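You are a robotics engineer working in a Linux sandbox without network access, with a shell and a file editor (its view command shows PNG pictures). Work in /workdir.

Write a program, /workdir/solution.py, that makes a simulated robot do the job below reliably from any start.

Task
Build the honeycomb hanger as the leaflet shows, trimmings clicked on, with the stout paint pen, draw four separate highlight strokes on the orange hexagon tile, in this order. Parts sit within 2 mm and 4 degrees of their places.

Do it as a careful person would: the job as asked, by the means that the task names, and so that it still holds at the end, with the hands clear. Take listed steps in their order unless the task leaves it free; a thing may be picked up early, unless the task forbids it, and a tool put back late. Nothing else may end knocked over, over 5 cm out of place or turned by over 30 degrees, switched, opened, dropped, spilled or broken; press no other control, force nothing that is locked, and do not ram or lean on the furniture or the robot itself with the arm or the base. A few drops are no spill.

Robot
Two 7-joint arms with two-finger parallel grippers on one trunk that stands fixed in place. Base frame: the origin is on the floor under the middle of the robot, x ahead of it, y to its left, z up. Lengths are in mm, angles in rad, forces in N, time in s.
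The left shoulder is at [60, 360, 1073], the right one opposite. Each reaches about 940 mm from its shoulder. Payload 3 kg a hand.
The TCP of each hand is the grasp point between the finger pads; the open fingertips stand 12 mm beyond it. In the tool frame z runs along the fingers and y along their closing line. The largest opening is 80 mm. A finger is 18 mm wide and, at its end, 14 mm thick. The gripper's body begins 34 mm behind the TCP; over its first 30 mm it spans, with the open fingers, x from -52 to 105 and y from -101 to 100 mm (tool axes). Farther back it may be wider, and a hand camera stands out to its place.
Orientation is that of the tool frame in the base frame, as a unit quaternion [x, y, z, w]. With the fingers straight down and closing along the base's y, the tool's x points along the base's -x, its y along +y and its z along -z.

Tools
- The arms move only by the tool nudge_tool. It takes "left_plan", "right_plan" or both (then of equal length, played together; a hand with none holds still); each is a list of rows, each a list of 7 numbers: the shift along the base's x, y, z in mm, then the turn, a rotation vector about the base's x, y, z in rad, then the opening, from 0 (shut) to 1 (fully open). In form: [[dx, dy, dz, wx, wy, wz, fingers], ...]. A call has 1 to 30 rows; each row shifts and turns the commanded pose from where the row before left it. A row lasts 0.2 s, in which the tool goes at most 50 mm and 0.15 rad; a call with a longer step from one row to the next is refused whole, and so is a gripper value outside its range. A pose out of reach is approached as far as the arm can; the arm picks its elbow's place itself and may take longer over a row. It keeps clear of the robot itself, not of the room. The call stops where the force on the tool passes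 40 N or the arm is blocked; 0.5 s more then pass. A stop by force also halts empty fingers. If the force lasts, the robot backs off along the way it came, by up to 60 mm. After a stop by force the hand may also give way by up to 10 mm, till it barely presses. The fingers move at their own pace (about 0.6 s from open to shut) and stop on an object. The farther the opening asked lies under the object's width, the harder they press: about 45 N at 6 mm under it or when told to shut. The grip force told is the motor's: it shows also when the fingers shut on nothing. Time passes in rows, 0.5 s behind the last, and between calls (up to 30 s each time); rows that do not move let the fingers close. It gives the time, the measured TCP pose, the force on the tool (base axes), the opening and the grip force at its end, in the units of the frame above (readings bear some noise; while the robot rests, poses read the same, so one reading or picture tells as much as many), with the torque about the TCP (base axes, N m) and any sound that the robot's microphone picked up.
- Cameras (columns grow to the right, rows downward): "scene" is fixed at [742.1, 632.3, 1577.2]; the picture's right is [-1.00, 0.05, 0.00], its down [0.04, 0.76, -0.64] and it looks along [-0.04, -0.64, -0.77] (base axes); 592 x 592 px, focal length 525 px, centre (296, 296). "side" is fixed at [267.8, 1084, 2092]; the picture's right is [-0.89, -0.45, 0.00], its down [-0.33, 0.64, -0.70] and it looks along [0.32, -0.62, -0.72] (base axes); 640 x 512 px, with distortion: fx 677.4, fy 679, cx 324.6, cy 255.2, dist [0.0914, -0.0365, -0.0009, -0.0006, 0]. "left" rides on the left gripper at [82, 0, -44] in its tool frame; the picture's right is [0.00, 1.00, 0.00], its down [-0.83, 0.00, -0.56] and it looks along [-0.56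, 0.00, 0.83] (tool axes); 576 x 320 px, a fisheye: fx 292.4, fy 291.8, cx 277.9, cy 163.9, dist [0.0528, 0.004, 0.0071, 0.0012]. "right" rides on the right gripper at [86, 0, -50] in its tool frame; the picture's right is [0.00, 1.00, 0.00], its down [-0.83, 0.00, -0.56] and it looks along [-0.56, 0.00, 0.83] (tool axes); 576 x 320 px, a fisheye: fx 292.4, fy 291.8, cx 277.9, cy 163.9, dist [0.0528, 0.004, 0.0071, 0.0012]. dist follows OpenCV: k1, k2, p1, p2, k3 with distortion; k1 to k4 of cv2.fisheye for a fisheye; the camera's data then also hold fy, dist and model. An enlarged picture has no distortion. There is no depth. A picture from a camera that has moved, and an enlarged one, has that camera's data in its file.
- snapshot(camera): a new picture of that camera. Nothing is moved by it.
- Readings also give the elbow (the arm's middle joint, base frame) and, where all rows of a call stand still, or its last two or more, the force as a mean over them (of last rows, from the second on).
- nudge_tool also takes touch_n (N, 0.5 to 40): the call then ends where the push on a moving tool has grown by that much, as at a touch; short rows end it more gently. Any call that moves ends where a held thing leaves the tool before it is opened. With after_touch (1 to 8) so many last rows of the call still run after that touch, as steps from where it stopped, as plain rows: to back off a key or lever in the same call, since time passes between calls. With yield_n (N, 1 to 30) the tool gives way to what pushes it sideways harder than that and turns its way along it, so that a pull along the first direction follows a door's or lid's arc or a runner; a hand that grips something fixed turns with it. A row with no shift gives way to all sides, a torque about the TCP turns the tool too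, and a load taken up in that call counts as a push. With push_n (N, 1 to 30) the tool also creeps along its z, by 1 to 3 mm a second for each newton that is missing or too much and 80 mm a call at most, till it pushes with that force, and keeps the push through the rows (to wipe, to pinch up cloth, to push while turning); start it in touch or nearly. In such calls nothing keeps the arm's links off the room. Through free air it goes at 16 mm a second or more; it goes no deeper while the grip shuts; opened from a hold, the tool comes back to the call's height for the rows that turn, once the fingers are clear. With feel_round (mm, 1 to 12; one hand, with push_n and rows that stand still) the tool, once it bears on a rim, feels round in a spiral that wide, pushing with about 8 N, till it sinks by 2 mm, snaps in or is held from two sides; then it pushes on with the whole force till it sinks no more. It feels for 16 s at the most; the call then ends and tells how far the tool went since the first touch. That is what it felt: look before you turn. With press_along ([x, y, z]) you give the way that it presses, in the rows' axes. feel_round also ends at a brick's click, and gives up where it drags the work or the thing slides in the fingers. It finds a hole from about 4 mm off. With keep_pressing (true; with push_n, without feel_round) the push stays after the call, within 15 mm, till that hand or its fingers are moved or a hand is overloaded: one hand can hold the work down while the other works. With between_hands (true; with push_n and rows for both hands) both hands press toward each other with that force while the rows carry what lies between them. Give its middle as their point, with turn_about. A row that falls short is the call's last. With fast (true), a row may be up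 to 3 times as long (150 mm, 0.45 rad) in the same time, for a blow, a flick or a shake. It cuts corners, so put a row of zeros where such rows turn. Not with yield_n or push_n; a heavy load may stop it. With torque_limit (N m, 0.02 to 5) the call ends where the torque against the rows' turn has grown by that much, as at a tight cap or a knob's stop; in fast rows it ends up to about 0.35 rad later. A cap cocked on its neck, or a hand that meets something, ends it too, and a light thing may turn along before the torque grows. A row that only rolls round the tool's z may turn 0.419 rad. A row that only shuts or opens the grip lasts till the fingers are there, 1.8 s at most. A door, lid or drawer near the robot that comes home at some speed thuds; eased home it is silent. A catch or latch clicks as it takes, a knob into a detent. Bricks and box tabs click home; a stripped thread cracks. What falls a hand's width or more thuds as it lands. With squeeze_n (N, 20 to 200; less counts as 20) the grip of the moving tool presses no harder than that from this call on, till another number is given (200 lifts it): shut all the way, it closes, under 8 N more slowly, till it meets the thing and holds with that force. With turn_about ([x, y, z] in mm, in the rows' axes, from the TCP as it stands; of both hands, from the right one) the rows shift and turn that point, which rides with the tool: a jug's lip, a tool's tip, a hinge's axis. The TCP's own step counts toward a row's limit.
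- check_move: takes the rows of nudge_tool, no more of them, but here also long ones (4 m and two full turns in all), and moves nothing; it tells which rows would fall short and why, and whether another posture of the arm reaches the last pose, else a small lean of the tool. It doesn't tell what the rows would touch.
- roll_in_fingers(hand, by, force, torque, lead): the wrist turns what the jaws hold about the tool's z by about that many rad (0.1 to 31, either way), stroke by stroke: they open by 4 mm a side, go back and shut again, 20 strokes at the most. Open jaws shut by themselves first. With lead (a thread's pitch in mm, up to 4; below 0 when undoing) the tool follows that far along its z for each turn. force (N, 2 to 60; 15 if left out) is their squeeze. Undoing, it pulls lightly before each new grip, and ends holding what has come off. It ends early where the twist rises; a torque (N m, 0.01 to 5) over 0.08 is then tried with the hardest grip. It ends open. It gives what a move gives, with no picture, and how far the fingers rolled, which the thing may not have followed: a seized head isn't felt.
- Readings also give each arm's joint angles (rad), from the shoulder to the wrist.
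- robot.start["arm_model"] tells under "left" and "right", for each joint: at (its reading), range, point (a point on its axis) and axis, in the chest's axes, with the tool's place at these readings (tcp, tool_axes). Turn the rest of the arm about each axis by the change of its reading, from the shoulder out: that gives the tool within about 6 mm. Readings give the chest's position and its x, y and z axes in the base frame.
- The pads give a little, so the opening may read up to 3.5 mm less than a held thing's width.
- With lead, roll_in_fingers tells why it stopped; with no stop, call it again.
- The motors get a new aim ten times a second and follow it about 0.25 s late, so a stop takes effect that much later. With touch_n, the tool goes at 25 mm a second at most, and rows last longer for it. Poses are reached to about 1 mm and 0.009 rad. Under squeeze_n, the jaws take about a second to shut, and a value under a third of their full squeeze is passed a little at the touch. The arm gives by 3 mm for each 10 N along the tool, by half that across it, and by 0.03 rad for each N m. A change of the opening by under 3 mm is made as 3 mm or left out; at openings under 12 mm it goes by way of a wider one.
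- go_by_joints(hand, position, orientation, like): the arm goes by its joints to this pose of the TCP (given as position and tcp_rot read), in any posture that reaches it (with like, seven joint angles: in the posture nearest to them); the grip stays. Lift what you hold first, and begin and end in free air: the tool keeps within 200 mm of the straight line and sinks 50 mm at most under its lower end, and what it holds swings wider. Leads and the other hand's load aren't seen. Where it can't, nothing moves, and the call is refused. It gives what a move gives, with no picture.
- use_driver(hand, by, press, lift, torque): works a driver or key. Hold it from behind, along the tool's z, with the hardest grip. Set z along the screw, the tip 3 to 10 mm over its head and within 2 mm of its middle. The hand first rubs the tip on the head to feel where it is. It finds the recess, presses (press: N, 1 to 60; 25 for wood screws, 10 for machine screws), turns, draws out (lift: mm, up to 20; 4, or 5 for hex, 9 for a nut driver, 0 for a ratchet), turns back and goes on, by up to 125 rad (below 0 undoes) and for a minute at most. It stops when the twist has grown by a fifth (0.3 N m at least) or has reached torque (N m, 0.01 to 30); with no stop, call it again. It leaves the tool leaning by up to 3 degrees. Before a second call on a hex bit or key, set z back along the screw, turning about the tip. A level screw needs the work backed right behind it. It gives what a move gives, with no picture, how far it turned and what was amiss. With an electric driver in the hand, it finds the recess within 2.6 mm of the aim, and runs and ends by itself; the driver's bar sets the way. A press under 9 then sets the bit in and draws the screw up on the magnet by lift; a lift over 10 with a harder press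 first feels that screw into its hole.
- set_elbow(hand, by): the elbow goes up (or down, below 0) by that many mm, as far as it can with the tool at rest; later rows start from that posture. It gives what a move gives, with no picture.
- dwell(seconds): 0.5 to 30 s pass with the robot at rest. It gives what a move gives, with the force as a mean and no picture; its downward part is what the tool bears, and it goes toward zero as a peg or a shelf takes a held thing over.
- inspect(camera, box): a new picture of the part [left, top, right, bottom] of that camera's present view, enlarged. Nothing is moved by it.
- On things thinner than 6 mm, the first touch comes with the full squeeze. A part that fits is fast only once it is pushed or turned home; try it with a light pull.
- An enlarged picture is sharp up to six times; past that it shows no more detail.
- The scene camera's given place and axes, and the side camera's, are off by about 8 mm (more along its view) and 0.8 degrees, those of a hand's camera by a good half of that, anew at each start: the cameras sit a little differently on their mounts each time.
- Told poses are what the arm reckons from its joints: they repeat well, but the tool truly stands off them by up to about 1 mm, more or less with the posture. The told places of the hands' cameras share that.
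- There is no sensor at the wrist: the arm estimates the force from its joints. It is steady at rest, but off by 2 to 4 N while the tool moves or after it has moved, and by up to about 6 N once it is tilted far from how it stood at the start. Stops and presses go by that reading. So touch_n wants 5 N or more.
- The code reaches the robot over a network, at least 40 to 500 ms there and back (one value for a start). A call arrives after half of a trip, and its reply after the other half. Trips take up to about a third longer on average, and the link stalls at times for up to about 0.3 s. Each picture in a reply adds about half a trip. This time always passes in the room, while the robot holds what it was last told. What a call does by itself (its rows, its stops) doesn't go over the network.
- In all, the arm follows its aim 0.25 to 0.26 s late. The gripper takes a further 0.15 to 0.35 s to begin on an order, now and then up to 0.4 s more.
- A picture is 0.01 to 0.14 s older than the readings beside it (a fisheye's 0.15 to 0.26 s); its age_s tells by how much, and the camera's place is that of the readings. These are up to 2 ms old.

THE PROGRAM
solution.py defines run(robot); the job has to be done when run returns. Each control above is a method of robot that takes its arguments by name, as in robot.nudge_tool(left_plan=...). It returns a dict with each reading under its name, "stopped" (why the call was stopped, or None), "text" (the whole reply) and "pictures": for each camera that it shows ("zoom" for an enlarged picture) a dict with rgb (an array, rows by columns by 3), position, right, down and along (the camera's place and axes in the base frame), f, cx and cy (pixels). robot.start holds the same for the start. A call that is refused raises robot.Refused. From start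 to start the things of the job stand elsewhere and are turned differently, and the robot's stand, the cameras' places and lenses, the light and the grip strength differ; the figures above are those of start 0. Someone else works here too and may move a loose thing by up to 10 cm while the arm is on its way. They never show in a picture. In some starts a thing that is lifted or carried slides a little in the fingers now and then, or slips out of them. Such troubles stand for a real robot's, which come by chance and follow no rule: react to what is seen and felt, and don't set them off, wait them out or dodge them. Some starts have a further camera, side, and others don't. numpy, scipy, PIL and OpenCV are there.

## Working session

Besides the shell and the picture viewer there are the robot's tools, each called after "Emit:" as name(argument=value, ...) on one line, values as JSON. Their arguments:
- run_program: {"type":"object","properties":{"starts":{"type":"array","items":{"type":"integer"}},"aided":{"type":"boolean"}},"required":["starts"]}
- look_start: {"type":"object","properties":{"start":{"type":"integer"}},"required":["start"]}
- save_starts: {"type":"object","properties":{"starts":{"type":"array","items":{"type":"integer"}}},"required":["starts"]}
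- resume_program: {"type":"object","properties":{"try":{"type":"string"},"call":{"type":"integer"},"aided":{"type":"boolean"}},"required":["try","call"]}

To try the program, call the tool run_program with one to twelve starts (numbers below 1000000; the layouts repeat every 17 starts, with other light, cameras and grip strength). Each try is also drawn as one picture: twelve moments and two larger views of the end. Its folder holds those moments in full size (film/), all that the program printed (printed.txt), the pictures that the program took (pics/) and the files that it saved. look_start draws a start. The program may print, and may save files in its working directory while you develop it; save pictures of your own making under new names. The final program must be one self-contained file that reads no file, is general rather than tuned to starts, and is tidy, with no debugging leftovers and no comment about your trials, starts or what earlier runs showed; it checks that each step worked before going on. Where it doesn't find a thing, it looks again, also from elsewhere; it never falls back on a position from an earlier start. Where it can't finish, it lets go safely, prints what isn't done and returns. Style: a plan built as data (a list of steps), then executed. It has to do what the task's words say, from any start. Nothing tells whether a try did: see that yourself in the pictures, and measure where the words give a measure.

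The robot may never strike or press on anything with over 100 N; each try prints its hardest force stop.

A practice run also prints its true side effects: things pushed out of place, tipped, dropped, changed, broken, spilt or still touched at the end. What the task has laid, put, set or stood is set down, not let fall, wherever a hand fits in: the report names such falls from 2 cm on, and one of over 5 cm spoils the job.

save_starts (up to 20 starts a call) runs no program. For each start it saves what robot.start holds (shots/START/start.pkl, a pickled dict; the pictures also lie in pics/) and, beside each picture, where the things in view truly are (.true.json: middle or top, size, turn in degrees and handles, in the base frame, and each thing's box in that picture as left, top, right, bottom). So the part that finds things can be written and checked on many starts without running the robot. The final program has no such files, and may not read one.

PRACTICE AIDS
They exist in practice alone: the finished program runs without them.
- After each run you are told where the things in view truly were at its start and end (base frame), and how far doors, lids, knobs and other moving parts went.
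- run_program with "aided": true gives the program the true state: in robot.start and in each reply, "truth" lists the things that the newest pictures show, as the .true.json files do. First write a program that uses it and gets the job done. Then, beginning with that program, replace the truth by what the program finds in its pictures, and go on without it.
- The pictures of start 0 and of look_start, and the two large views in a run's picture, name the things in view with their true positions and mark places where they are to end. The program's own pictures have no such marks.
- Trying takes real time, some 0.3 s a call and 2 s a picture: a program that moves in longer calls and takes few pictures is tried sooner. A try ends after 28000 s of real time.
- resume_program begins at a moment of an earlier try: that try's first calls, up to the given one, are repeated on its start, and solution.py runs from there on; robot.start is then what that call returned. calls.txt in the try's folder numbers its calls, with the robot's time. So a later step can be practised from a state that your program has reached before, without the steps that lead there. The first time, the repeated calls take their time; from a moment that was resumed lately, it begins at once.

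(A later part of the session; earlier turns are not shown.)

```bash
cd /workdir; cat dev/p5_bench.py
```

```text
# --------------------------------------------------------------------------- the table and what is on it

ROOM = 2.5                      # the least distance that a finger or a load keeps from a thing
COSY, EASY, FARTHEST = 0.78, 0.88, 0.965    # the strain allowed where there is a choice, for fine work, and at all
LEAFLET_LEAN = 0.6


class Bench:
    """What is known of the table: its height and outline, the leaflet, and the poses of the things."""

    def __init__(self, height):
        self.height = height
        self.outline = self.sides = self.leaflet = None
        self.at, self.mounted = {}, set()
        self.shunned = []
        self.tabulated = None

    def lay_out(self, charts):
        """Takes the table's outline and the leaflet's lower edge from the charts."""
        bare = np.vstack([chart.points[::3, ::3][chart.bare[::3, ::3]] for chart in charts])[:, :2]
        rows = np.unique(bare[:, 0] // 20, return_inverse=True)[1]
        self.sides = [np.median(end(bare[:, 1], rows, np.arange(rows.max() + 1))) for end in (ndimage.minimum, ndimage.maximum)]
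        self.outline = ConvexHull(bare[(bare[:, 1] > self.sides[0]) & (bare[:, 1] < self.sides[1])]).equations
        paper = np.vstack([chart.points[chart.paper] for chart in charts])
        if len(paper) < 500:
            raise Trouble("the leaflet is not in view")
        y, column = np.unique(paper[:, 1] // 6 * 6 + 3, return_inverse=True)
        x = ndimage.minimum(paper[:, 0], column, np.arange(len(y)))
        lines = [(slope, offset) for slope in np.arange(-0.6, 0.61, 0.02) for offset in (x - slope * y)[::3]]
        slope, offset = max(lines, key=lambda line: np.sum(abs(x - line[0] * y - line[1]) < 5))
        foot = y[abs(x - slope * y - offset) < 9]
        middle = (foot.min() + foot.max()) / 2
        self.leaflet = (pose(offset + slope * middle, middle, self.height, -np.arctan(slope)),
                        np.ptp(foot) / 2 * np.hypot(1, slope))

    def askew(self, name, T=None):
        """Whether a thing lies tipped or on top of others, as after a fall."""
        T = self.at[name] if T is None else T
        if name == "pen":
            return lean_of(T) > 10 * DEG
        return name not in self.mounted and (lean_of(T) > 5 * DEG or name in SEATS and T[2, 3] > self.height + 4)

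    def group(self, name):
        """The thing and all that moves with it."""
        riders = {"frame": self.mounted, "stand": {"pen"}}.get(name, set())
        return {name} | {rider for rider in riders if rider in self.at and not self.askew(rider)}

    def put(self, name, T):
        if name == "frame":
            self.at.update({part: T @ SEATS[part] for part in self.mounted})
        if name == "stand" and name in self.at and "pen" in self.group(name):
            self.at["pen"] = T @ inv(self.at["stand"]) @ self.at["pen"]
        self.at[name], self.tabulated = T, None

    def fasten(self, name):
        self.mounted = self.mounted | {name}
        self.put(name, self.seat(name))

    def unfasten(self, name):
        self.mounted = self.mounted - {name}

    def forget(self, *names):
        self.at, self.tabulated = {name: T for name, T in self.at.items() if name not in names}, None

    def supposing(self, name, T):
        other = copy.copy(self)
        other.at = dict(self.at)
        other.put(name, T)
        return other

    def seat(self, name):
        return self.at["frame"] @ SEATS[name]

    def footprint(self, name):
        """A thing with its riders as (x, y, lowest z, radius)."""
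        return np.vstack([KINDS[n].discs(self.at[n])[:, :4] for n in self.group(name)])

    def covered(self):
        """The discs (x, y, radius) of the table on which things stand."""
        return np.vstack([self.footprint(name) for name in self.at] + [np.zeros((0, 4))])[:, [0, 1, 3]]

    def on_table(self, balls):
        return np.all(balls[:, :2] @ self.outline[:, :2].T + self.outline[:, 2] + balls[:, 3:] < 0)

    def distances(self, balls, skip=()):
        """How far the balls keep from each thing that reaches up to them, from the leaflet and the room."""
        if self.tabulated is None:
            self.tabulated = {name: KINDS[name].discs(T) for name, T in self.at.items()}
        found = {}
        for name, discs in self.tabulated.items():
            low = balls[balls[:, 2] < discs[:, 4].max() + 1]
            if name not in skip and len(low):
                apart = cdist(low[:, :2], discs[:, :2]) - low[:, 3:] - discs[:, 3]
                found[name] = np.where(low[:, 2:3] < discs[:, 4] + 1, apart, np.inf).min()
        foot, half_width = self.leaflet
        behind, along, above = apply(inv(foot), balls[:, :3]).T
        found["leaflet"] = np.min(np.maximum(LEAFLET_LEAN * above - behind, abs(along) - half_width) - balls[:, 3]) - 8
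        inside = np.minimum(balls[:, 1] - self.sides[0], self.sides[1] - balls[:, 1]) - balls[:, 3] + 35
        found["room"] = np.min(inside[above < 280], initial=np.inf)
        if balls[:, 2].min() < self.height - 3:
            found["table"] = 0.0
        return found

    def in_the_way(self, balls, skip=(), room=ROOM):
        return {name for name, distance in self.distances(balls, skip).items() if distance < room}


class Hold(NamedTuple):
    """A grip that a hand can take, with what it costs and what is in its way."""

    cost: float
    hand: Hand
    grip: Grip
    stance: np.ndarray
    blockers: set


class Move(NamedTuple):
    """A thing is to be taken like this and shifted to the goal, lifted by that much."""

    name: str
    hold: Hold
    goal: np.ndarray
    lift: float


class Planner:
    """Chooses hands, grips, places and ways for the things as they stand on a bench."""

    TILTS = {"frame": (0, 12, 20), "stand": (0, 15, 30, 42), "pen": (0, 15, 30, 42), "part": (0, 12, 20, -12, -22, -30, -37, -44)}

    def __init__(self, hands, bench):
        self.hands, self.bench = hands, bench

    def supposing(self, name, T):
        return Planner(self.hands, self.bench.supposing(name, T))

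    def holds(self, name, choice, T=None, strain=FARTHEST):
        """The grips of that choice that a hand reaches, the best first."""
        T, holds = self.bench.at[name] if T is None else T, []
        for hand, grip in itertools.product(self.hands, choice):
            stance = hand.wound(grip.stance(T))
            if hand.strain(stance) < strain:
                apart = self.bench.distances(hand.balls(stance, grip.gap()), self.bench.group(name))
                failures = sum(norm((stance - failed) * [1, 1, 0, 40, 40]) < 12 for failed in self.bench.shunned)
                cost = (300 * max(0, hand.strain(stance) - 0.7) + 8 * abs(hand.wrist_turn(stance))
                        + 3 * max(0, 15 - min(apart.values())) + 90 * abs(grip.tilt - grip.pitch(T))
                        + 100 * grip.rough + 150 * failures)
                holds.append(Hold(cost, hand, grip, stance, {n for n in apart if apart[n] < ROOM}))
        return sorted(holds, key=lambda hold: hold.cost)

    def handles(self, name):
        """The holds by which a thing can be shifted."""
        kind, T, tilts = KINDS[name], self.bench.at[name], self.TILTS.get(name, self.TILTS["part"])
        choice = frame_handles(self.bench.mounted) if name == "frame" else kind.handles
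        if name == "stand" and "pen" not in self.bench.group(name):
            choice = kind.pinches
        if self.bench.askew(name):
            rises = [(grip, abs(grip.across(T)[2])) for grip in kind.pinches]
            choice = [grip for grip, rise in rises if rise < 0.3 and grip.tips + rise * grip.width / 2 < kind.height - 3.5]
            tilts = self.TILTS["part"]
        choice = [grip._replace(tilt=tilt * DEG) for grip in choice for tilt in tilts]
        return self.holds(name, [grip for grip in choice if grip.rough or abs(grip.tilt - grip.pitch(T)) < 100 * DEG])

    def placings(self, name):
        """The free holds on a part just over its seat."""
        return [hold for hold in self.holds(name, KINDS[name].grips, self.bench.seat(name) @ pose(z=2), EASY) if not hold.blockers]

    def mounting(self, name, strain=0.94):
        """The best pair of holds to take a part and put it on its seat in one go, or None."""
        period, placings = KINDS[name].period, self.placings(name) if lean_of(self.bench.at[name]) < 5 * DEG else []
        pairs = [(pick, place) for pick in self.holds(name, KINDS[name].grips, strain=strain) if not pick.blockers
                 for place in placings if place.hand is pick.hand
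                 and (not period or abs(wrap(pick.grip.heading - place.grip.heading, period)) < 0.01)]
        return min(pairs, key=lambda p: p[0].cost + p[1].cost + 12 * abs(p[0].stance[3] - p[1].stance[3]), default=None)

    def sweep(self, hand, stances, gap, load=None):
        """The balls of the hand and those of its load (name, pose in the hand) along a way; None if out of reach."""
        way = [stances[0], *between(stances, 14, 0.14)]
        if max(hand.strain(stance) for stance in way) > FARTHEST + 0.01:
            return None
        carried = [self.bench.supposing(load[0], tool_pose(s) @ load[1]).footprint(load[0]) for s in way] if load else []
        return np.vstack([hand.balls(stance, gap) for stance in way]), np.vstack(carried + [np.zeros((0, 4))])

    def route(self, hand, start, goal, heights, gap, load=None):
        """Stances from start to goal: up to one of the heights, across, if need be by a detour, and down.

        A load stays over the table and goes round other things rather than over them.
        """
        start, goal = hand.wound(start), hand.wound(goal)
        vias = [(start[:2] + goal[:2]) / 2, *box(range(480, 840, 30), hand.sign * np.arange(-180, 520, 35), [0])[:, :2]]
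        radius, things = KINDS[load[0]].radius if load else 0, self.bench.covered()

        def toll(a, b):
            over = (cdist(np.linspace(a, b, 25), things[:, :2]) - things[:, 2]).min(1) < radius + 8 if load else 0
            return norm(b - a) * (1 + 6 * np.mean(over))

        vias = [via for via in vias if not load or self.bench.on_table(np.r_[via, 0, radius + 25][None])]
        vias.sort(key=lambda via: toll(start[:2], via) + toll(via, goal[:2]))
        for height, via in itertools.product(heights, vias[:40:1 if load else 2] + vias[40:200:8]):
            up, over = (at_height(s, max(height, s[2])) for s in (start, goal))
            share = (norm(via - up[:2]) + 1) / (norm(via - up[:2]) + norm(via - over[:2]) + 2)
            way = [up, hand.wound(np.r_[via, (up + share * (over - up))[2:]]), over]
            swept = self.sweep(hand, way, gap, load)
            if swept and not self.bench.in_the_way(np.vstack(swept)):
                return way + [goal]
        raise Trouble("no free way for the hand")

    def shifting(self, name, hold, goal, lift):
        """What is in the way of a straight shift of a thing, and the balls that it sweeps."""
        ends = [hold.stance, hold.hand.wound(hold.grip.landing(self.bench.at[name], goal))]
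        stances = [at_height(end, max(ends[0][2], ends[1][2]) + lift) for end in ends]
        swept = self.sweep(hold.hand, stances, hold.grip.gap(), (name, inv(tool_pose(hold.stance)) @ self.bench.at[name]))
        if not swept:
            return {"reach"}, None
        hand = np.vstack([swept[0], *(hold.hand.balls(end, hold.grip.gap()) for end in ends)])
        load, group = swept[1] + [0, 0, 0, 4], self.bench.group(name)
        before = self.bench.distances(load[:len(self.bench.footprint(name))], group)
        neared = {other for other, distance in self.bench.distances(load, group).items()
                  if distance < min(ROOM, before.get(other, np.inf) - 1)}
        return self.bench.in_the_way(hand, group) | neared, np.vstack([hand, load])

    def goals(self, name, xs, ys, turns, per_turn):
        """Poses at rest on a grid, each with how far the thing would have to go."""
        T, at_rest = self.bench.at[name], PEN_LYING if name == "pen" else np.eye(4)
        here = KINDS[name].middle(T)[:2]
        return sorted(((norm(here - (x, y)) + per_turn * abs(turn), pose(x, y, self.bench.height, yaw_of(T) + turn) @ at_rest)
                       for x, y, turn in box(xs, ys, np.array(turns) * DEG)), key=lambda goal: goal[0])

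    def shift_to(self, name, goals, suits=lambda goal: True):
        """A move that takes a thing to the first of these goals that is free and suits, or None."""
        T, askew = self.bench.at[name], self.bench.askew(name)
        holds = [hold for hold in self.handles(name) if not hold.blockers]
        for goal in goals if holds else ():
            there = self.bench.supposing(name, goal)
            footprint = there.footprint(name)
            if there.in_the_way(footprint, there.group(name), 18) or not there.on_table(footprint + [0, 0, 0, 15]):
                continue
            able = [hold for hold in holds[:60] if hold.hand.strain(hold.grip.landing(T, goal)) < FARTHEST][:8]
            if able and suits(goal):
                for lift, hold in itertools.product((32, 48) if askew else (0, 30), able):
                    barred = lift and not askew and (hold.grip.rough or name == "stand")
                    if not (barred or self.shifting(name, hold, goal, lift)[0]):
                        return Move(name, hold, goal, lift)
        return None

    def handy(self, name):
        """Whether a hand can take a thing firmly and with ease."""
        if self.bench.askew(name):
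            return name == "pen" and self.standing_up(COSY) is not None
        return any(not hold.blockers for hold in self.holds(name, KINDS[name].grips, strain=COSY))

    def shift_aside(self, name, balls=None, frame=None, ready=True):
        """A move that takes a thing clear of the balls, to where it is handy or even ready for mounting."""
        final = self if frame is None else self.supposing("frame", frame)

        def suits(goal):
            there = final.supposing(name, goal)
            if balls is not None and there.bench.in_the_way(balls, room=15) & there.bench.group(name):
                return False
            return there.mounting(name, COSY) is not None if ready and name in SEATS else there.handy(name)

        goals = [T for _, T in self.goals(name, range(560, 860, 25), range(-500, 501, 25), (0, -45, 45, -90, 90), 50)]
        if name == "stand":
            # Dragged by its pen, the stand turns till a corner leads; along its diagonals it keeps its turn.
            T = self.bench.at[name]
            goals = [T @ pose(*far * unit((corner + aside) * DEG))
                     for far in range(40, 300, 20) for aside in (0, -12, 12) for corner in range(45, 360, 90)]
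        near = [T for T in goals if any(norm(T[:2, 3] - hand.shoulder[:2]) < 780 for hand in self.hands)]
        return self.shift_to(name, near[:900], suits)

    def way_for(self, name):
        """The next move towards getting a part mounted that can't be mounted from where it lies."""
        move = self.shift_aside(name) or (None if self.handy(name) else self.shift_aside(name, ready=False))
        loose = set(self.bench.at) - self.bench.group("frame") - {name}
        blocked = [(hold.cost + 200 * len(movers) + 200 * ("stand" in movers), hold, movers)
                   for hold in self.handles(name) if hold.blockers and hold.blockers <= loose
                   for movers in [sorted({"stand" if n == "pen" else n for n in hold.blockers})]]
        for _, hold, movers in sorted(blocked, key=lambda entry: entry[0])[:4]:
            if move is None:
                inward = np.r_[70 * unit(hold.hand.bearing(hold.stance)), 0, 0, 0]
                balls = np.vstack([hold.hand.balls(hold.stance - share * inward, hold.grip.gap()) for share in (0, 1, 2)])
                move = self.shift_aside(movers[0], balls) or self.shift_aside(movers[0], balls, ready=False)
        return move

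    def stowing(self, hand, tilt, strain=FARTHEST):
        """The best hold on the pen in its stand for a hand that is tilted against it by that much, or None."""
        choice = [grip._replace(tilt=tilt) for grip in KINDS["pen"].grips]
        holds = [hold for hold in self.holds("pen", choice, self.bench.at["stand"] @ pose(z=PEN_FOOT), strain)
                 if hold.hand is hand and not hold.blockers]
        return min(holds, key=lambda hold: hold.cost + 70 * tilt * -np.cos(hold.stance[3] - hand.bearing(hold.stance)), default=None)

    def standing_up(self, strain=EASY):
        """The best hold on the fallen pen with which it can be stood in its stand, or None."""
        for hold in self.handles("pen"):
            tilt = hold.grip.tilt - hold.grip.pitch(self.bench.at["pen"])
            fits = hold.grip.tips == PEN_TIPS and -71 * DEG < tilt < 56 * DEG and hold.hand.strain(hold.stance) < strain
            if fits and not hold.blockers and self.stowing(hold.hand, tilt):
                return hold
        return None

    def drawing(self):
        """The best pair of holds to take the pen and to draw with it on the orange tile, or None."""
        stowed = self.supposing("pen", self.bench.at["stand"] @ pose(z=PEN_FOOT)) if self.bench.askew("pen") else self
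        picks = {(hold.hand, hold.grip.tilt): hold for hold in stowed.handles("pen")[::-1] if not hold.blockers}
        choice = [Grip(side * 90 * DEG, 2 * PEN_RADIUS, PEN_TIPS, tilt=tilt * DEG)
                  for side in (1, -1) for tilt in self.TILTS["pen"]]
        pairs = [(picks[hold.hand, hold.grip.tilt], hold)
                 for hold in self.holds("pen", choice, self.bench.seat("orange") @ pose(0, -8, TILE_HEIGHT), 0.92)
                 if (hold.hand, hold.grip.tilt) in picks and not hold.blockers]
        return min(pairs, key=lambda pair: pair[0].cost + pair[1].cost, default=None)

    def workable(self):
        """Whether all the work that is left can be done with the frame where it is."""
        left = set(SEATS) - self.bench.mounted
        return all(self.placings(name) for name in left) and self.drawing() is not None

    def frame_move(self):
        """The next move towards a frame that the hands can work on; None if they can."""
        bench, loose = self.bench, set(SEATS) - self.bench.mounted

        def handovers(F):
            count = 0
            for name in loose:
                away = [(norm((F @ SEATS[name])[:2, 3] - hand.shoulder[:2]), norm(bench.at[name][:2, 3] - hand.shoulder[:2]))
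                        for hand in self.hands]
                count += min((1 * (part > 785) + 1 * (part > 880) for seat, part in away if seat < 768), default=99)
            return count

        goals = self.goals("frame", range(620, 800, 15), range(-160, 161, 20), (0, -12, 12, -25, 25, -50, 50, -75, 75), 200)
        goals = sorted(((cost + 40 + 120 * handovers(F), F) for cost, F in goals), key=lambda goal: goal[0])
        best = (120 * handovers(bench.at["frame"]) if self.workable() else 3000, None)
        holds = [hold for hold in self.handles("frame") if hold.blockers <= loose]
        for cost, F in goals:
            if cost >= best[0]:
                break
            there = self.supposing("frame", F)
            footprint = there.bench.footprint("frame")
            crowding = there.bench.in_the_way(footprint, bench.group("frame"), 14)
            if cost + 170 * len(crowding) >= best[0] or not crowding <= loose or not bench.on_table(footprint):
                continue
            there.bench.forget(*crowding)
            for hold in holds[:10] if there.workable() else ():
                blockers, swept = self.shifting("frame", hold, F, 0)
                total = cost + 0.3 * hold.cost + 170 * len(blockers | crowding)
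                if blockers <= loose and total < best[0]:
                    best = (total, Move("frame", hold, F, 0), sorted(blockers | crowding), np.vstack([swept, footprint]))
        if best[0] >= 3000:
            raise Trouble("there is no place for the frame that the hands reach")
        if best[1] is None or not best[2]:
            return best[1]
        moves = (self.shift_aside(name, best[3], best[1].goal, ready) for ready in (True, False) for name in best[2])
        move = next((move for move in moves if move), None)
        if move is None:
            raise Trouble("the frame's way can't be cleared")
        return move
```

```bash
cd /workdir; cat dev/p6_scout.py
```

```text
# --------------------------------------------------------------------------- getting about and finding things

TABLE_GUESS = 740.0
HOVER, TRAVEL, OVERVIEW = 65.0, 175.0, 350.0    # heights above a grip, and two above the table
CONVINCING = 0.6                                # the share of a thing's edges that a sighting needs
# Places (x, y, heading) from which the left hand views the table; the right hand's are mirrored.
LOOKOUTS = [(620, 150, 0), (620, 430, 0)]
MORE_LOOKOUTS = [(560, 290, 0), (700, 420, -50), (700, 60, 40), (720, 260, 0), (640, 60, -60), (640, 400, 50)]


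class Scout:
    """Moves the empty hands about, and keeps the bench up to date with what their cameras see."""

    def __init__(self, robot):
        self.robot = robot
        self.hands = [Hand(robot, side) for side in ("left", "right")]
        self.bench = Bench(TABLE_GUESS)
        self.planner = Planner(self.hands, self.bench)
        self.load = None
        self.lost = set()       # the things that have to be found again
        self.last_seen = {}     # where each of those was thought to be
        self.fallen = set()     # the things that may have tipped over
        self.table_tones = {}   # for each hand, the table's colour in its camera

    # ----- getting about

    def follow(self, hand, *stances, **how):
        """Goes through the stances; a miss in free air is made up for once."""
        if not hand.move(*stances, **how) and not hand.stopped:
            hand.move(stances[-1], **how)
        miss = hand.wound(stance_of(hand.tool)) - hand.wound(stances[-1])
        if hand.stopped or norm(miss[:3]) > 5 or norm(wrap(miss[3:])) > 2.5 * DEG:
            self.bench.shunned.append(hand.wound(stances[-1]))
            raise Trouble(f"the {hand.side} hand did not get there ({hand.stopped or 'out of reach'})")

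    def way(self, hand, goal, gap):
        """Stances that lead an empty hand to the goal over the tops of all things."""
        top = self.bench.height + TRAVEL
        if self.bench.leaflet is None:
            return [at_height(hand.stance, max(top, hand.stance[2])), goal]
        return self.planner.route(hand, hand.stance, goal, [top, top + 80], gap)

    def park(self, hand):
        spot = np.array([450, hand.sign * 400, self.bench.height + 310, 0, 0])
        if norm(hand.stance[:3] - spot[:3]) > 20:
            self.follow(hand, *self.way(hand, spot, hand.gap))

    def travel(self, hand, goal, gap):
        for other in self.hands:
            if other is not hand:
                self.park(other)
        way = self.way(hand, goal, max(gap, hand.gap))
        if norm(way[0][:3] - hand.stance[:3]) > 1:
            self.follow(hand, way[0])
        self.follow(hand, *way[1:], gap=None if self.load else gap, rest=3)

    # ----- seeing

    def calibrate(self, hand):
        """Finds how the camera truly sits on the hand from where it sees the open fingers."""
        view = hand.look(apply(hand.tool, box([-15, 15], [-65, 65], [-20, 20])))
        view.hiders = []
        pads = Shape(lines=apply(inv(hand.mount), pad_edges(hand.gap)), step=0.5)
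        found = Sighting(view.camera)
        for shift, turn in ((14, 0.001), (3, 0.005)):
            found = locate(view, pads, [found.pose], np.repeat([8, turn], 3), (shift,) * 3)
        if found.quality < CONVINCING:
            raise Trouble(f"the {hand.side} camera does not show the fingers")
        hand.correction = inv(found.pose) @ view.camera
        hand.calibrated = True

    def picture(self, hand, name, guess, shift, turn=0.0):
        """A picture that holds a thing within that shift and turn of a guess."""
        kind = KINDS[name]
        hull = apply(guess, kind.hull if turn < 0.6 else lathe([(kind.radius, 0), (kind.radius, kind.height)]))
        return hand.look(np.vstack([hull + step for step in box([-shift, shift], [-shift, shift], [0])]))

    def fit(self, hand, name, guess, shift, turn, doubt=(1.5, 0.012), view=None):
        """Looks for a thing within that shift and turn of a guess; doubt is that of its height and of its lean."""
        kind = KINDS[name]
        turn = min(turn, kind.period / 2)
        view = view or self.picture(hand, name, guess, shift, turn)
        near = {**self.bench.at, **({self.load.name: self.load.pose()} if self.load else {})}
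        others = [(KINDS[other].shape, T) for other, T in near.items()
                  if other != name and norm(T[:2, 3] - guess[:2, 3]) < 220]
        doubts = np.array([shift, shift, doubt[0], doubt[1], doubt[1], 0.1 if kind.period else 0.001])
        shape = self.load.shape() if self.load and self.load.name == name else kind.shape
        if name == "frame" and name not in self.bench.at:
            shape = frame_shape(frozenset(self.bench.mounted))
        return locate(view, shape, [guess], doubts, (shift, shift, doubt[0] * (doubt[0] > 2)), turn, others)

    def note(self, name, found, least=CONVINCING):
        """Takes a sighting as the thing's pose if it is good enough, and tells whether it is."""
        upright = lean_of(found.pose) < 5 * DEG
        if found.quality < least or not (upright or KINDS[name].tumbles):
            return False
        self.bench.put(name, levelled(found.pose) if upright and name != "pen" else found.pose)
        if name == "frame":
            self.bench.height = found.pose[2, 3]
        return True

    def ground(self, hand, name):
        """Slides a fallen thing along the line of sight onto the table, unless it may lie on others."""
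        T, kind = self.bench.at[name], KINDS[name]
        sight_line = kind.middle(T) - hand.camera()[:3, 3]
        above = apply(T, kind.shape.points)[:, 2].min() - self.bench.height
        if above < 0 or not self.bench.in_the_way(self.bench.footprint(name) * [1, 1, 0, 1] + [0, 0, self.bench.height, 0], {name}, 0):
            aside = above * sight_line[:2] / max(-sight_line[2], 0.8 * norm(sight_line[:2]))
            self.bench.put(name, pose(*aside, -above) @ T)

    def sight(self, hand, name, shift, turn, guess=None, view=None):
        """Notes where a thing is; tells whether it was seen near the guess."""
        guess = self.bench.at[name] if guess is None else guess
        doubt = (8, 0.15) if name in self.fallen else (1.5, 0.04 if name == "pen" else 0.012)
        seen = self.note(name, self.fit(hand, name, guess, shift, turn, doubt, view))
        if seen and name in self.fallen:
            self.ground(hand, name)
        return seen

    def sight_fallen(self, hand, name, point):
        """Looks for a thing in any attitude on the line of sight through a point."""
        kind, eye = KINDS[name], hand.camera()[:3, 3]
        middle = point + (eye - point) * (self.bench.height + 13 - point[2]) / (eye[2] - point[2])
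        shift = 20 + kind.height / 8
        view = hand.look(middle + ring(max(kind.radius, kind.height / 2) + shift, 0))
        guesses = [pose(*middle) @ attitude @ pose(z=-kind.height / 2) for attitude in kind.tumbles]
        doubt = np.array([15, 15, 15, 0.2, 0.2, 0.2 if kind.period else 0.001])
        others = [(KINDS[other].shape, T) for other, T in self.bench.at.items() if other in ("stand", "pen") and other != name]
        best = Sighting(guesses[0])
        for choice in (guesses[:1], guesses):
            if best.quality < 0.82:
                found = locate(view, kind.shape, choice, doubt, (shift, shift, 0), kind.period / 2, others, tries=24)
                best = max(best, refine(view, kind.shape, found.pose, found.pose, doubt, others), key=lambda s: s.quality)
        seen = tinted(view, self.table_tones[hand], name, best.pose) and self.note(name, best, 0.66)
        if seen:
            self.fallen.add(name)
            self.ground(hand, name)
        return seen

    def overlook(self, hand, lookout):
        x, y, heading = lookout
        stance = np.array([x, hand.sign * y, self.bench.height + OVERVIEW, hand.sign * heading * DEG, 0])
        self.travel(hand, stance, FULL_GAP)
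        if not hand.calibrated:
            self.calibrate(hand)
        chart = Chart(hand.look(), self.bench.height)
        self.table_tones[hand] = chart.table_tone
        return chart

    def sight_stowed_pen(self, hand):
        """Looks for the pen in its stand."""
        seen = self.note("pen", self.fit(hand, "pen", self.bench.at["stand"] @ pose(z=PEN_FOOT), 8, 0, (1.5, 0.04)))
        if seen:
            self.fallen.discard("pen")
        return seen

    def sight_upright(self, hand, name, point):
        """Looks for a thing that stands near a point, turned any way, and with the stand for the pen in it."""
        shift = 12 + (0.45 if self.bench.mounted else 0.3) * KINDS[name].radius
        if not self.sight(hand, name, shift, np.pi, pose(*point)):
            return False
        if name == "stand" and "pen" not in {*self.bench.at, *self.fallen} and not self.load and not self.sight_stowed_pen(hand):
            self.bench.forget(name)
        return name in self.bench.at

    def pick_out(self, hand, chart, names):
        """Notes those of the named things that the chart shows by themselves and a closer look bears out."""
        for name in [name for name in MARKS if name in names]:
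            point, score = chart.spot(name, self.bench.covered())
            if score > 0.4 and chart.view.shows(point + ring(0.7 * KINDS[name].radius, 0)).all():
                self.sight_upright(hand, name, point)

    def pick_out_stray(self, hand, chart, name, near):
        """Tries the places that show the colours of a thing which may have fallen or lie close to others."""
        if name == "pen" and "stand" in self.bench.at and self.sight_stowed_pen(hand):
            return
        sight = self.sight_fallen if KINDS[name].tumbles else self.sight_upright
        for point in chart.strays(name, self.bench.mounted if name == "frame" else (), self.bench.at, near):
            if sight(hand, name, point):
                return

    def survey(self):
        charts = []
        for hand, lookout in itertools.product(self.hands, LOOKOUTS):
            charts.append(self.overlook(hand, lookout))
            self.pick_out(hand, charts[-1], set(KINDS) - set(self.bench.at))
        self.bench.lay_out(charts)
        self.search(set(KINDS) - {"pen"} - set(self.bench.at))

    def search(self, names, skip=0):
        """Looks from one place after another, the nearest first but for so many, till the named things are found."""
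        names = set(names)
        self.lost |= names
        self.last_seen.update({name: KINDS[name].middle(self.bench.at[name]) for name in names & set(self.bench.at)})
        self.bench.forget(*(rider for name in names for rider in self.bench.group(name)))
        sides = [self.last_seen[name][1] for name in names & set(self.last_seen)]
        places = sorted(itertools.product([self.load.hand] if self.load else self.hands, LOOKOUTS + MORE_LOOKOUTS),
                        key=lambda place: 250 * (place[1] in MORE_LOOKOUTS)
                        + min((abs(y - place[0].sign * place[1][1]) for y in sides), default=0))
        for hand, lookout in places[skip:] + places[:skip]:
            if names <= set(self.bench.at):
                break
            chart = self.overlook(hand, lookout)
            self.pick_out(hand, chart, names - set(self.bench.at) - self.fallen)
            for name in sorted(names - set(self.bench.at)):
                self.pick_out_stray(hand, chart, name, self.last_seen.get(name, hand.tool[:3, 3]))
        self.lost -= names & set(self.bench.at)
        if names & self.lost:
            raise Trouble("not found: " + ", ".join(KINDS[name].title for name in sorted(names & self.lost)))
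```

```bash
cd /workdir; cat dev/p7_job.py
```

```text
# --------------------------------------------------------------------------- the work

LIFTS = (42.0, 62.0, 92.0, 150.0)   # heights above the table at which a load may be carried, the lowest first
# Where a hole is tried for its peg, along and across the line of sight; the camera judges distance least well.
PEG_SEARCH = [(0, 0), (0, 0), (1.3, 0), (-1.3, 0), (0, 1.2), (0, -1.2), (2.5, 0), (-2.5, 0)]
PRESSES = ((32, 1.0), (40, 1.0), (40, 2.5))     # the force and the step of each press on a trimming
# The strokes run along the orange tile's x; they lie at these y.
STROKES, STROKE_LENGTH = (4.0, -4.0, -12.0, -20.0), 25.0
NIB_DEPTHS = (1.6, 2.4, 3.2, 3.2)   # how far past its touch the pen is aimed; the arm's give turns that into a push


class Load:
    """A thing in a hand: its pose in the tool's axes, and the stance in which it was taken."""

    def __init__(self, name, hold, T):
        self.name, self.hand, self.grip, self.origin = name, hold.hand, hold.grip, hold.hand.stance
        self.held = inv(self.hand.tool) @ T
        self.width = self.gap = self.hand.gap
        self.stowable = name == "pen"

    def pose(self):
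        return self.hand.tool @ self.held

    def shape(self):
        squeezed = self.name == "bow" and self.gap < 13
        return bow_shape(round(self.gap + 1, 1) / 16) if squeezed else KINDS[self.name].shape

    def gone(self):
        """Whether the fingers have closed on nothing."""
        if abs(self.hand.gap - self.gap) > 0.4 or "left the tool" in str(self.hand.stopped):
            self.hand.settle_grip()
            self.gap = self.hand.gap
        return self.gap < min(0.5 * self.width, 6)

    def stance_at(self, point, stance):
        """A stance with this one's heading and tilt that brings the thing to the point."""
        return stance + np.r_[point - (tool_pose(stance) @ self.held)[:3, 3], 0, 0]

    def stance_for(self, T):
        """The stance that brings the thing to this pose, upright as far as the hand can make it."""
        return self.stance_at(T[:3, 3], self.hand.wound(stance_of(T @ inv(self.held))))


class Job(Scout):
    """The actions that the plan is made of."""

    def __init__(self, robot):
        super().__init__(robot)
        self.placed = {}        # for each part, the hand and the stance that put it on its seat
        self.clicked = set()
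        self.begun = set()      # the strokes that the pen has started on
        self.stand_trail = []   # the places from which the pen's stand was shifted

    # ----- taking and shifting

    def find_again(self, hand, name):
        """Looks for a thing that is not where it was thought to be."""
        if not (name in self.fallen and self.sight_fallen(hand, name, KINDS[name].middle(self.bench.at[name]))):
            self.search({"stand" if name == "pen" and name not in self.fallen else name})

    def take(self, name, hold):
        """Grips a thing, looking at it on the way.  Tells whether it still lay as the hold was meant for."""
        hand, grip, stance = hold.hand, hold.grip, hold.stance
        askew = self.bench.askew(name)
        self.travel(hand, raised(stance, HOVER), grip.gap())
        for height, shift in ((HOVER, 14), (0, 5)):
            if not self.sight(hand, name, shift, 0.25):
                if askew and not height:
                    break
                self.find_again(hand, name)
                return False
            stance = hand.wound(grip.stance(self.bench.at[name]))
            stance[2] += max(0, self.bench.height - 0.5 - apply(self.bench.at[name], KINDS[name].shape.points)[:, 2].min())
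            blockers = self.bench.in_the_way(hand.balls(stance, grip.gap()), self.bench.group(name), 0)
            if norm(stance[:2] - hold.stance[:2]) > 10 or height and (blockers - hold.blockers or askew != self.bench.askew(name)):
                return False
            if height:
                self.follow(hand, raised(stance, 30))
            if height or norm(stance[:2] - hand.tool[:2, 3]) > 1.5 or abs(stance[3] - hand.stance[3]) > 2 * DEG:
                arrived = hand.move(stance, step=4, rest=3, touch_n=10)
                if not arrived and norm(hand.tool[:3, 3] - stance[:3]) > (5 if askew else 2.5):
                    self.bench.shunned.append(stance)
                    raise Trouble(f"the fingers do not get down to the {KINDS[name].title}")
        hand.grip(0)
        loosely = grip.rough or askew or name == "bow"
        if not (6 < hand.gap < grip.gap() - 3 if loosely else -3.5 < hand.gap - grip.width < 2):
            self.bench.shunned.append(stance)
            self.let_go(hand, grip.gap())
            raise Trouble(f"the fingers did not close on the {KINDS[name].title}")
        return True

    def let_go(self, hand, gap):
        hand.grip(gap)
        self.load = None
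        self.follow(hand, raised(hand.stance, 10), raised(hand.stance, HOVER), step=15, rest=3)

    def shift(self, move):
        """Slides a thing over the table, or lifts it a little on the way, and sees where it ends."""
        name, hand, grip = move.name, move.hold.hand, move.hold.grip
        if not self.take(name, move.hold):
            return
        load, askew = Load(name, move.hold, self.bench.at[name]), self.bench.askew(name)
        goal = hand.wound(grip.landing(self.bench.at[name], move.goal))
        if not askew:
            goal[2] = load.origin[2]
        top = max(goal[2], load.origin[2]) + move.lift + 0.5
        if not hand.move(at_height(load.origin, top), at_height(goal, top), step=15):
            goal = at_height(hand.stance, goal[2])
        if move.lift and not load.gone():
            hand.move(raised(goal, -4), step=3, touch_n=8)
        elif not load.gone():
            hand.move(goal, step=4, rest=2)
        if KINDS[name].tumbles and (grip.rough or load.gone()):
            self.fallen.add(name)
        T = load.pose()
        self.bench.put(name, T if askew else pose(*T[:2, 3], self.bench.height, yaw_of(T)))
        self.lost.add(name)
        self.let_go(hand, grip.gap())
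        if askew or load.gap < 6 or not self.sight(hand, name, 25 if grip.rough else 12, np.pi if grip.rough or name == "stand" else 0.3):
            self.find_again(hand, name)
        self.lost.discard(name)

    def make_way(self, move):
        """Shifts a thing, and remembers from where if it is the pen's stand."""
        if move.name == "stand":
            self.stand_trail.append(self.bench.at["stand"])
        self.shift(move)

    def bring_frame(self):
        for _ in range(10):
            move = self.planner.frame_move()
            if move is None:
                return
            self.make_way(move)
            if move.name == "frame" and norm(self.bench.at["frame"][:2, 3] - move.goal[:2, 3]) < 10:
                return
        raise Trouble("the frame could not be brought within reach")

    def fetch(self, name):
        """Takes a part so that it can be mounted, first shifting what it takes.  Gives the stance for placing it."""
        for _ in range(14):
            if not self.bench.askew(name) and not self.planner.placings(name):
                self.bring_frame()
            pair = self.planner.mounting(name)
            if pair is None:
                move = self.planner.way_for(name)
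                if move is None:
                    break
                self.make_way(move)
            elif self.take(name, pair[0]):
                self.take_up(name, pair[0])
                return pair[1].stance
        self.lost.add(name)
        raise Trouble(f"the {KINDS[name].title} could not be taken")

    def take_up(self, name, hold):
        self.load = Load(name, hold, self.bench.at[name])
        self.bench.forget(name)
        self.fallen.discard(name)
        self.measure_load()

    def check_load(self):
        if self.load.gone():
            raise Trouble(f"the {KINDS[self.load.name].title} slipped out of the fingers")

    def measure_load(self):
        """Finds how the load sits in the fingers, where it may have slid."""
        self.check_load()
        load = self.load
        view = self.picture(load.hand, load.name, load.pose(), 6)
        found = self.fit(load.hand, load.name, load.pose(), 4, 0.15, (0.7, 0.02), view)
        for enough, slide in ((0.78, 8), (CONVINCING, 24)):
            if found.quality < enough:
                loose = self.fit(load.hand, load.name, load.pose(), 8, 0.3, (slide, 0.15), view)
                found = max(found, loose, key=lambda sighting: sighting.quality)
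        if found.quality < CONVINCING:
            raise Trouble(f"the {KINDS[load.name].title} does not sit right in the fingers")
        load.held = inv(load.hand.tool) @ found.pose

    def carry(self, goal):
        load, hand = self.load, self.load.hand
        ground = hand.stance[2] - load.pose()[2, 3] + self.bench.height
        way = self.planner.route(hand, hand.stance, goal, ground + np.array(LIFTS), load.gap, (load.name, load.held))
        self.follow(hand, *way, step=20, rest=3)

    def approach(self, hand, stance):
        """Comes down on a stance in stages, each of which makes up for the miss of the one before."""
        for height, step in ((6, 2.5), (3, 1.5), (0, 1.5)):
            self.follow(hand, raised(stance, height), step=step, rest=2)

    def lower(self, hand, stance, force, step=1.2):
        """Goes down towards a stance till it meets that force.  Gives how far above the stance it stays."""
        deepest = raised(stance, -3 - 0.7 * force)
        hand.move(deepest, step=max(step, norm(deepest[:3] - hand.stance[:3]) / (MOST_ROWS - 1)), touch_n=force)
        if self.load:
            self.check_load()
        return hand.tool[2, 3] - stance[2]

    # ----- mounting

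    def sight_frame(self, hand, name):
        """Looks at the frame round a part's seat."""
        view = hand.look(apply(self.bench.seat(name), ring(75, 0)))
        if not (self.sight(hand, "frame", 5, 0.05, view=view) or self.sight(hand, "frame", 25, 0.3)):
            self.lost.add("frame")
            raise Trouble("the frame is not where it was")

    def line_up(self):
        """Looks at the load and the frame.  Gives the stance that puts the load on its seat."""
        load = self.load
        self.measure_load()
        self.sight_frame(load.hand, load.name)
        seat, period = self.bench.seat(load.name), KINDS[load.name].period
        turn = wrap(yaw_of(seat) - yaw_of(load.pose()), period) if period else 0
        return load.stance_for(pose(*seat[:3, 3], yaw_of(load.pose()) + turn))

    def thread(self):
        """Slips the load over its peg and down to its seat.  Gives the stance of the seat."""
        load, hand = self.load, self.load.hand
        peg = PEG_TOP - SEATS[load.name][2, 3]
        for tried, offset in enumerate(PEG_SEARCH):
            goal = self.line_up()
            goal[:2] += apply(pose(yaw=goal[3]), [*offset, 0])[:2]
            self.approach(hand, raised(goal, peg + 2.5))
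            if self.lower(hand, goal, 8) < (2.2 if load.name in POCKETS and not tried else 3.3):
                return goal
            self.follow(hand, at_height(hand.stance, goal[2] + peg + 11), step=5, rest=3)
        raise Trouble(f"the {KINDS[load.name].title} does not go onto its peg")

    def place(self, name):
        """Fetches a part and leaves it on its peg; a trimming is pushed as hard as the grip allows."""
        placing = self.fetch(name)
        hand, gap, clicks = self.load.hand, self.load.grip.gap(), self.load.hand.clicks
        self.carry(raised(placing, PEG_TOP + 9 - SEATS[name][2, 3]))
        goal = self.thread()
        if name in PEGS and hand.clicks == clicks:
            self.lower(hand, goal, 15, step=0.6)
        if name in PEGS and hand.clicks > clicks:
            self.clicked.add(name)
        self.bench.fasten(name)
        self.placed[name] = (hand, goal)
        self.let_go(hand, gap)

    def seated(self, name, turn):
        """Looks, if need be from other sides too, whether a part sits on its seat and within that turn."""
        kind = KINDS[name]
        proud = 1.5 if name in PEGS and name not in self.clicked else 0
        for hand, stance in [self.placed[name]] + [(hold.hand, hold.stance) for hold in self.planner.placings(name)[:2]]:
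            self.hover(hand, stance)
            self.sight_frame(hand, name)
            seat = self.bench.seat(name) @ pose(z=proud)
            found = self.fit(hand, name, seat, 4, 0.15, (0.6, 0.03))
            miss = inv(seat) @ found.pose
            if (found.quality > CONVINCING and norm(miss[:2, 3]) < 2 and abs(miss[2, 3]) < 2.5 and lean_of(miss) < 4 * DEG
                    and (not kind.period or abs(wrap(yaw_of(miss), kind.period)) < turn)):
                return True
            if found.quality > 0.9 and name not in self.clicked:
                break
        return False

    def hover(self, hand, stance):
        if norm(hand.stance[:3] - raised(stance, HOVER)[:3]) > 15 or abs(hand.stance[3] - stance[3]) > 0.2:
            self.travel(hand, raised(stance, HOVER), 40)

    def press_home(self, name):
        """Presses on the top of a trimming with the shut fingers till it clicks."""
        hand, stance = self.placed[name]
        for force, step in PRESSES:
            clicks = hand.clicks
            self.hover(hand, stance)
            top = np.r_[apply(self.bench.seat(name), [0, 0, KINDS[name].height + FINGERTIP]), stance[3], 0]
            self.follow(hand, raised(top, 20), gap=0, rest=5)
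            self.follow(hand, raised(top, 5), step=5)
            self.lower(hand, top, force, step)
            if hand.clicks > clicks:
                self.clicked.add(name)
            self.follow(hand, raised(top, 20), step=5)
            self.follow(hand, raised(stance, HOVER), gap=40, rest=4)
            if name in self.clicked:
                return
            self.sight_frame(hand, name)
        raise Trouble(f"the {KINDS[name].title} does not click")

    def mount(self, name):
        if name not in self.bench.mounted:
            self.place(name)
        if name not in self.clicked and not self.seated(name, 2.5 * DEG):
            self.bench.unfasten(name)
            self.fallen.add(name)
            if not self.sight(self.placed[name][0], name, 6, 0.3):
                self.lost.add(name)
            raise Trouble(f"the {KINDS[name].title} does not sit right on its peg")
        if name in PEGS:
            if name not in self.clicked:
                self.press_home(name)
            if not self.seated(name, 4.5 * DEG):
                raise Trouble(f"the {KINDS[name].title} clicked on, but is not seen in its place")

    # ----- drawing

    def fetch_pen(self):
        """Takes the pen out of its stand and carries it to the orange tile."""
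        for _ in range(6):
            pair = self.planner.drawing()
            if pair is None:
                self.bring_frame()
            elif self.take("pen", pair[0]):
                hand = pair[0].hand
                self.take_up("pen", pair[0])
                self.follow(hand, raised(hand.stance, STAND_HEIGHT + 14 - PEN_FOOT), step=10)
                self.carry(raised(pair[1].stance, 24))
                return
        raise Trouble("the pen could not be taken")

    def nib_stance(self, x, y):
        """The stance that brings the nib to a point of the orange tile's face."""
        point = apply(self.bench.at["orange"], [x, y, TILE_HEIGHT])
        return self.load.stance_for(pose(*point, yaw_of(self.load.pose())))

    def view_tile(self):
        """Holds the pen where it hides none of the strokes, and looks at it and at the orange tile."""
        hand = self.load.hand
        stance = raised(self.nib_stance(0, 8 if unit(hand.stance[3]) @ self.bench.at["orange"][:2, 1] > 0 else -24), 24)
        self.follow(hand, at_height(hand.stance, stance[2]), stance, step=10, rest=3)
        self.measure_load()
        self.sight_frame(hand, "orange")
        view = self.picture(hand, "orange", self.bench.at["orange"], 4)
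        found = self.fit(hand, "orange", self.bench.at["orange"], 4, 0.1, view=view)
        if found.quality < CONVINCING:
            raise Trouble("the orange tile is not seen on its seat")
        self.bench.put("orange", levelled(found.pose))
        return view

    def painted(self, view, y):
        """Whether the tile shows white along a stroke."""
        strip = box(np.linspace(-0.38, 0.38, 40) * STROKE_LENGTH, y + np.linspace(-2.5, 2.5, 21), [TILE_HEIGHT])
        rgb = view.sample(view.rgb, view.pixels(apply(self.bench.at["orange"], strip).reshape(40, 21, 3)))
        return np.mean(np.any(rgb[..., 2] > 0.55 * rgb[..., 0], axis=1)) > 0.8

    def draw(self, y):
        if self.load is None:
            self.return_pen()
            self.fetch_pen()
            if self.painted(self.view_tile(), y) and y in self.begun:
                return
        hand = self.load.hand
        for depth in NIB_DEPTHS:
            start, end = (self.nib_stance(side * STROKE_LENGTH / 2, y) for side in (-1, 1))
            self.follow(hand, at_height(start, hand.stance[2]), raised(start, 12), step=10)
            self.approach(hand, raised(start, 3))
            touch = self.lower(hand, start, 5, step=0.6)
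            if abs(touch) < 2.5:
                self.begun.add(y)
                hand.move(raised(start, touch - depth), raised(start, touch - depth), raised(end, touch - depth),
                          raised(end, touch - depth), raised(end, touch + 8), step=1.5)
                self.check_load()
            if self.painted(self.view_tile(), y) and y in self.begun:
                return
        raise Trouble("the pen leaves no stroke")

    def pick_up_pen(self):
        """Takes the fallen pen so that it can be stood up, first shifting it if need be."""
        for _ in range(10):
            hold = self.planner.standing_up()
            if hold is None:
                move = self.planner.way_for("pen")
                if move is None:
                    break
                self.make_way(move)
            elif self.take("pen", hold):
                return self.take_up("pen", hold)
        self.lost.add("pen")
        raise Trouble("the fallen pen could not be picked up")

    def return_pen(self):
        """Stands the pen in its stand, from the hand or from where it fell."""
        if self.load is None and self.bench.askew("pen"):
            self.pick_up_pen()
        if self.load is None:
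            return
        load, hand = self.load, self.load.hand
        clear = STAND_HEIGHT + 2 - PEN_FOOT
        for _ in range(5):
            hold = self.planner.stowing(hand, np.arctan2(-load.held[0, 2], -load.held[2, 2]))
            if hold is None:
                break
            self.carry(load.stance_at(apply(self.bench.at["stand"], [0, 0, STAND_HEIGHT + 16]), hold.stance))
            self.measure_load()
            if not self.sight(hand, "stand", 14, 0.25):
                self.search({"stand"})
                continue
            goal = load.stance_for(pose(*apply(self.bench.at["stand"], [0, 0, PEN_FOOT]), yaw_of(load.pose())))
            self.approach(hand, raised(goal, clear))
            if self.lower(hand, goal, 8, step=2) < 5:
                self.bench.put("pen", load.pose())
                self.let_go(hand, load.grip.gap())
                if self.sight(hand, "pen", 5, 0):
                    return
                self.lost.add("stand")
                raise Trouble("the pen is not seen in its stand")
            self.follow(hand, raised(goal, clear + 14), step=5, rest=3)
        raise Trouble("the pen does not go into its stand")

    def restore_stand(self):
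        """Slides the pen's stand back the way it came, if it had to make way."""
        spots = sorted(box(range(-15, 16, 15), range(-15, 16, 15), [0]), key=norm)
        for _ in range(3 * len(self.stand_trail)):
            while self.stand_trail and norm(self.bench.at["stand"][:2, 3] - self.stand_trail[-1][:2, 3]) < 25:
                self.stand_trail.pop()
            move = self.stand_trail and self.planner.shift_to("stand", [pose(*spot) @ self.stand_trail[-1] for spot in spots])
            if not move:
                break
            self.shift(move)
        if self.stand_trail:
            raise Trouble("the pen stand could not be put back")

    # ----- troubles

    def set_down(self):
        """Puts the load back where it came from."""
        load, hand = self.load, self.load.hand
        if load.stowable:
            load.stowable = False
            return self.return_pen()
        self.carry(raised(load.origin, STAND_HEIGHT + 14 if load.name == "pen" else 20))
        self.lower(hand, load.origin, 8, step=2)
        self.lose()
        self.let_go(hand, load.grip.gap())

    def lose(self):
        """Notes that the load is out of the hand, and has to be looked for."""
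        self.bench.put(self.load.name, self.load.pose())
        self.lost.add(self.load.name)
        self.fallen.add(self.load.name)
        self.load = None

    def clear_hands(self):
        """Leaves both hands empty and well above the table."""
        if self.load and self.load.gone():
            print(f"the {KINDS[self.load.name].title} fell")
            self.lose()
        elif self.load:
            self.set_down()
        for hand in self.hands:
            if hand.stance[2] < self.bench.height + TRAVEL - 5:
                self.follow(hand, at_height(hand.stance, self.bench.height + TRAVEL), step=15)

    def attempt(self, step):
        """Does a step.  After a trouble it clears the hands, finds again what may have moved, and tries anew."""
        for tried in range(TRIES):
            try:
                if tried:
                    self.clear_hands()
                    self.search(self.lost, skip=tried - 1)
                step.action(self, *step.arguments)
                return True
            except Exception as trouble:    # a refused call or a fit that breaks down is a trouble like the others
                print(f"{step.text}: {trouble}")
        return False

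    def withdraw(self):
        self.clear_hands()
        for hand in self.hands:
            self.park(hand)


# --------------------------------------------------------------------------- the plan

class Step(NamedTuple):
    text: str
    action: Callable
    arguments: tuple = ()


TRIES = 7
PLAN = [
    Step("take the hands out of the view", Job.withdraw),
    Step("find the parts", Job.survey),
    Step("bring the frame within reach", Job.bring_frame),
    *(Step(f"lay the {KINDS[name].title} into the frame", Job.mount, (name,)) for name in ("orange", "white", "teal")),
    *(Step(f"click the {KINDS[name].title} on", Job.mount, (name,)) for name in ("bead", "sunflower", "bee", "bow")),
    *(Step(f"draw stroke {k}", Job.draw, (y,)) for k, y in enumerate(STROKES, 1)),
    Step("put the pen back", Job.return_pen),
    Step("put the pen stand back", Job.restore_stand),
]
LEAVE = Step("let go and clear the hands", Job.withdraw)


def run(robot):
    job = Job(robot)
    left = list(itertools.dropwhile(job.attempt, PLAN))
    if not job.attempt(LEAVE):
        left.append(LEAVE)
    print("not done: " + "; ".join(step.text for step in left) if left else "done")
```

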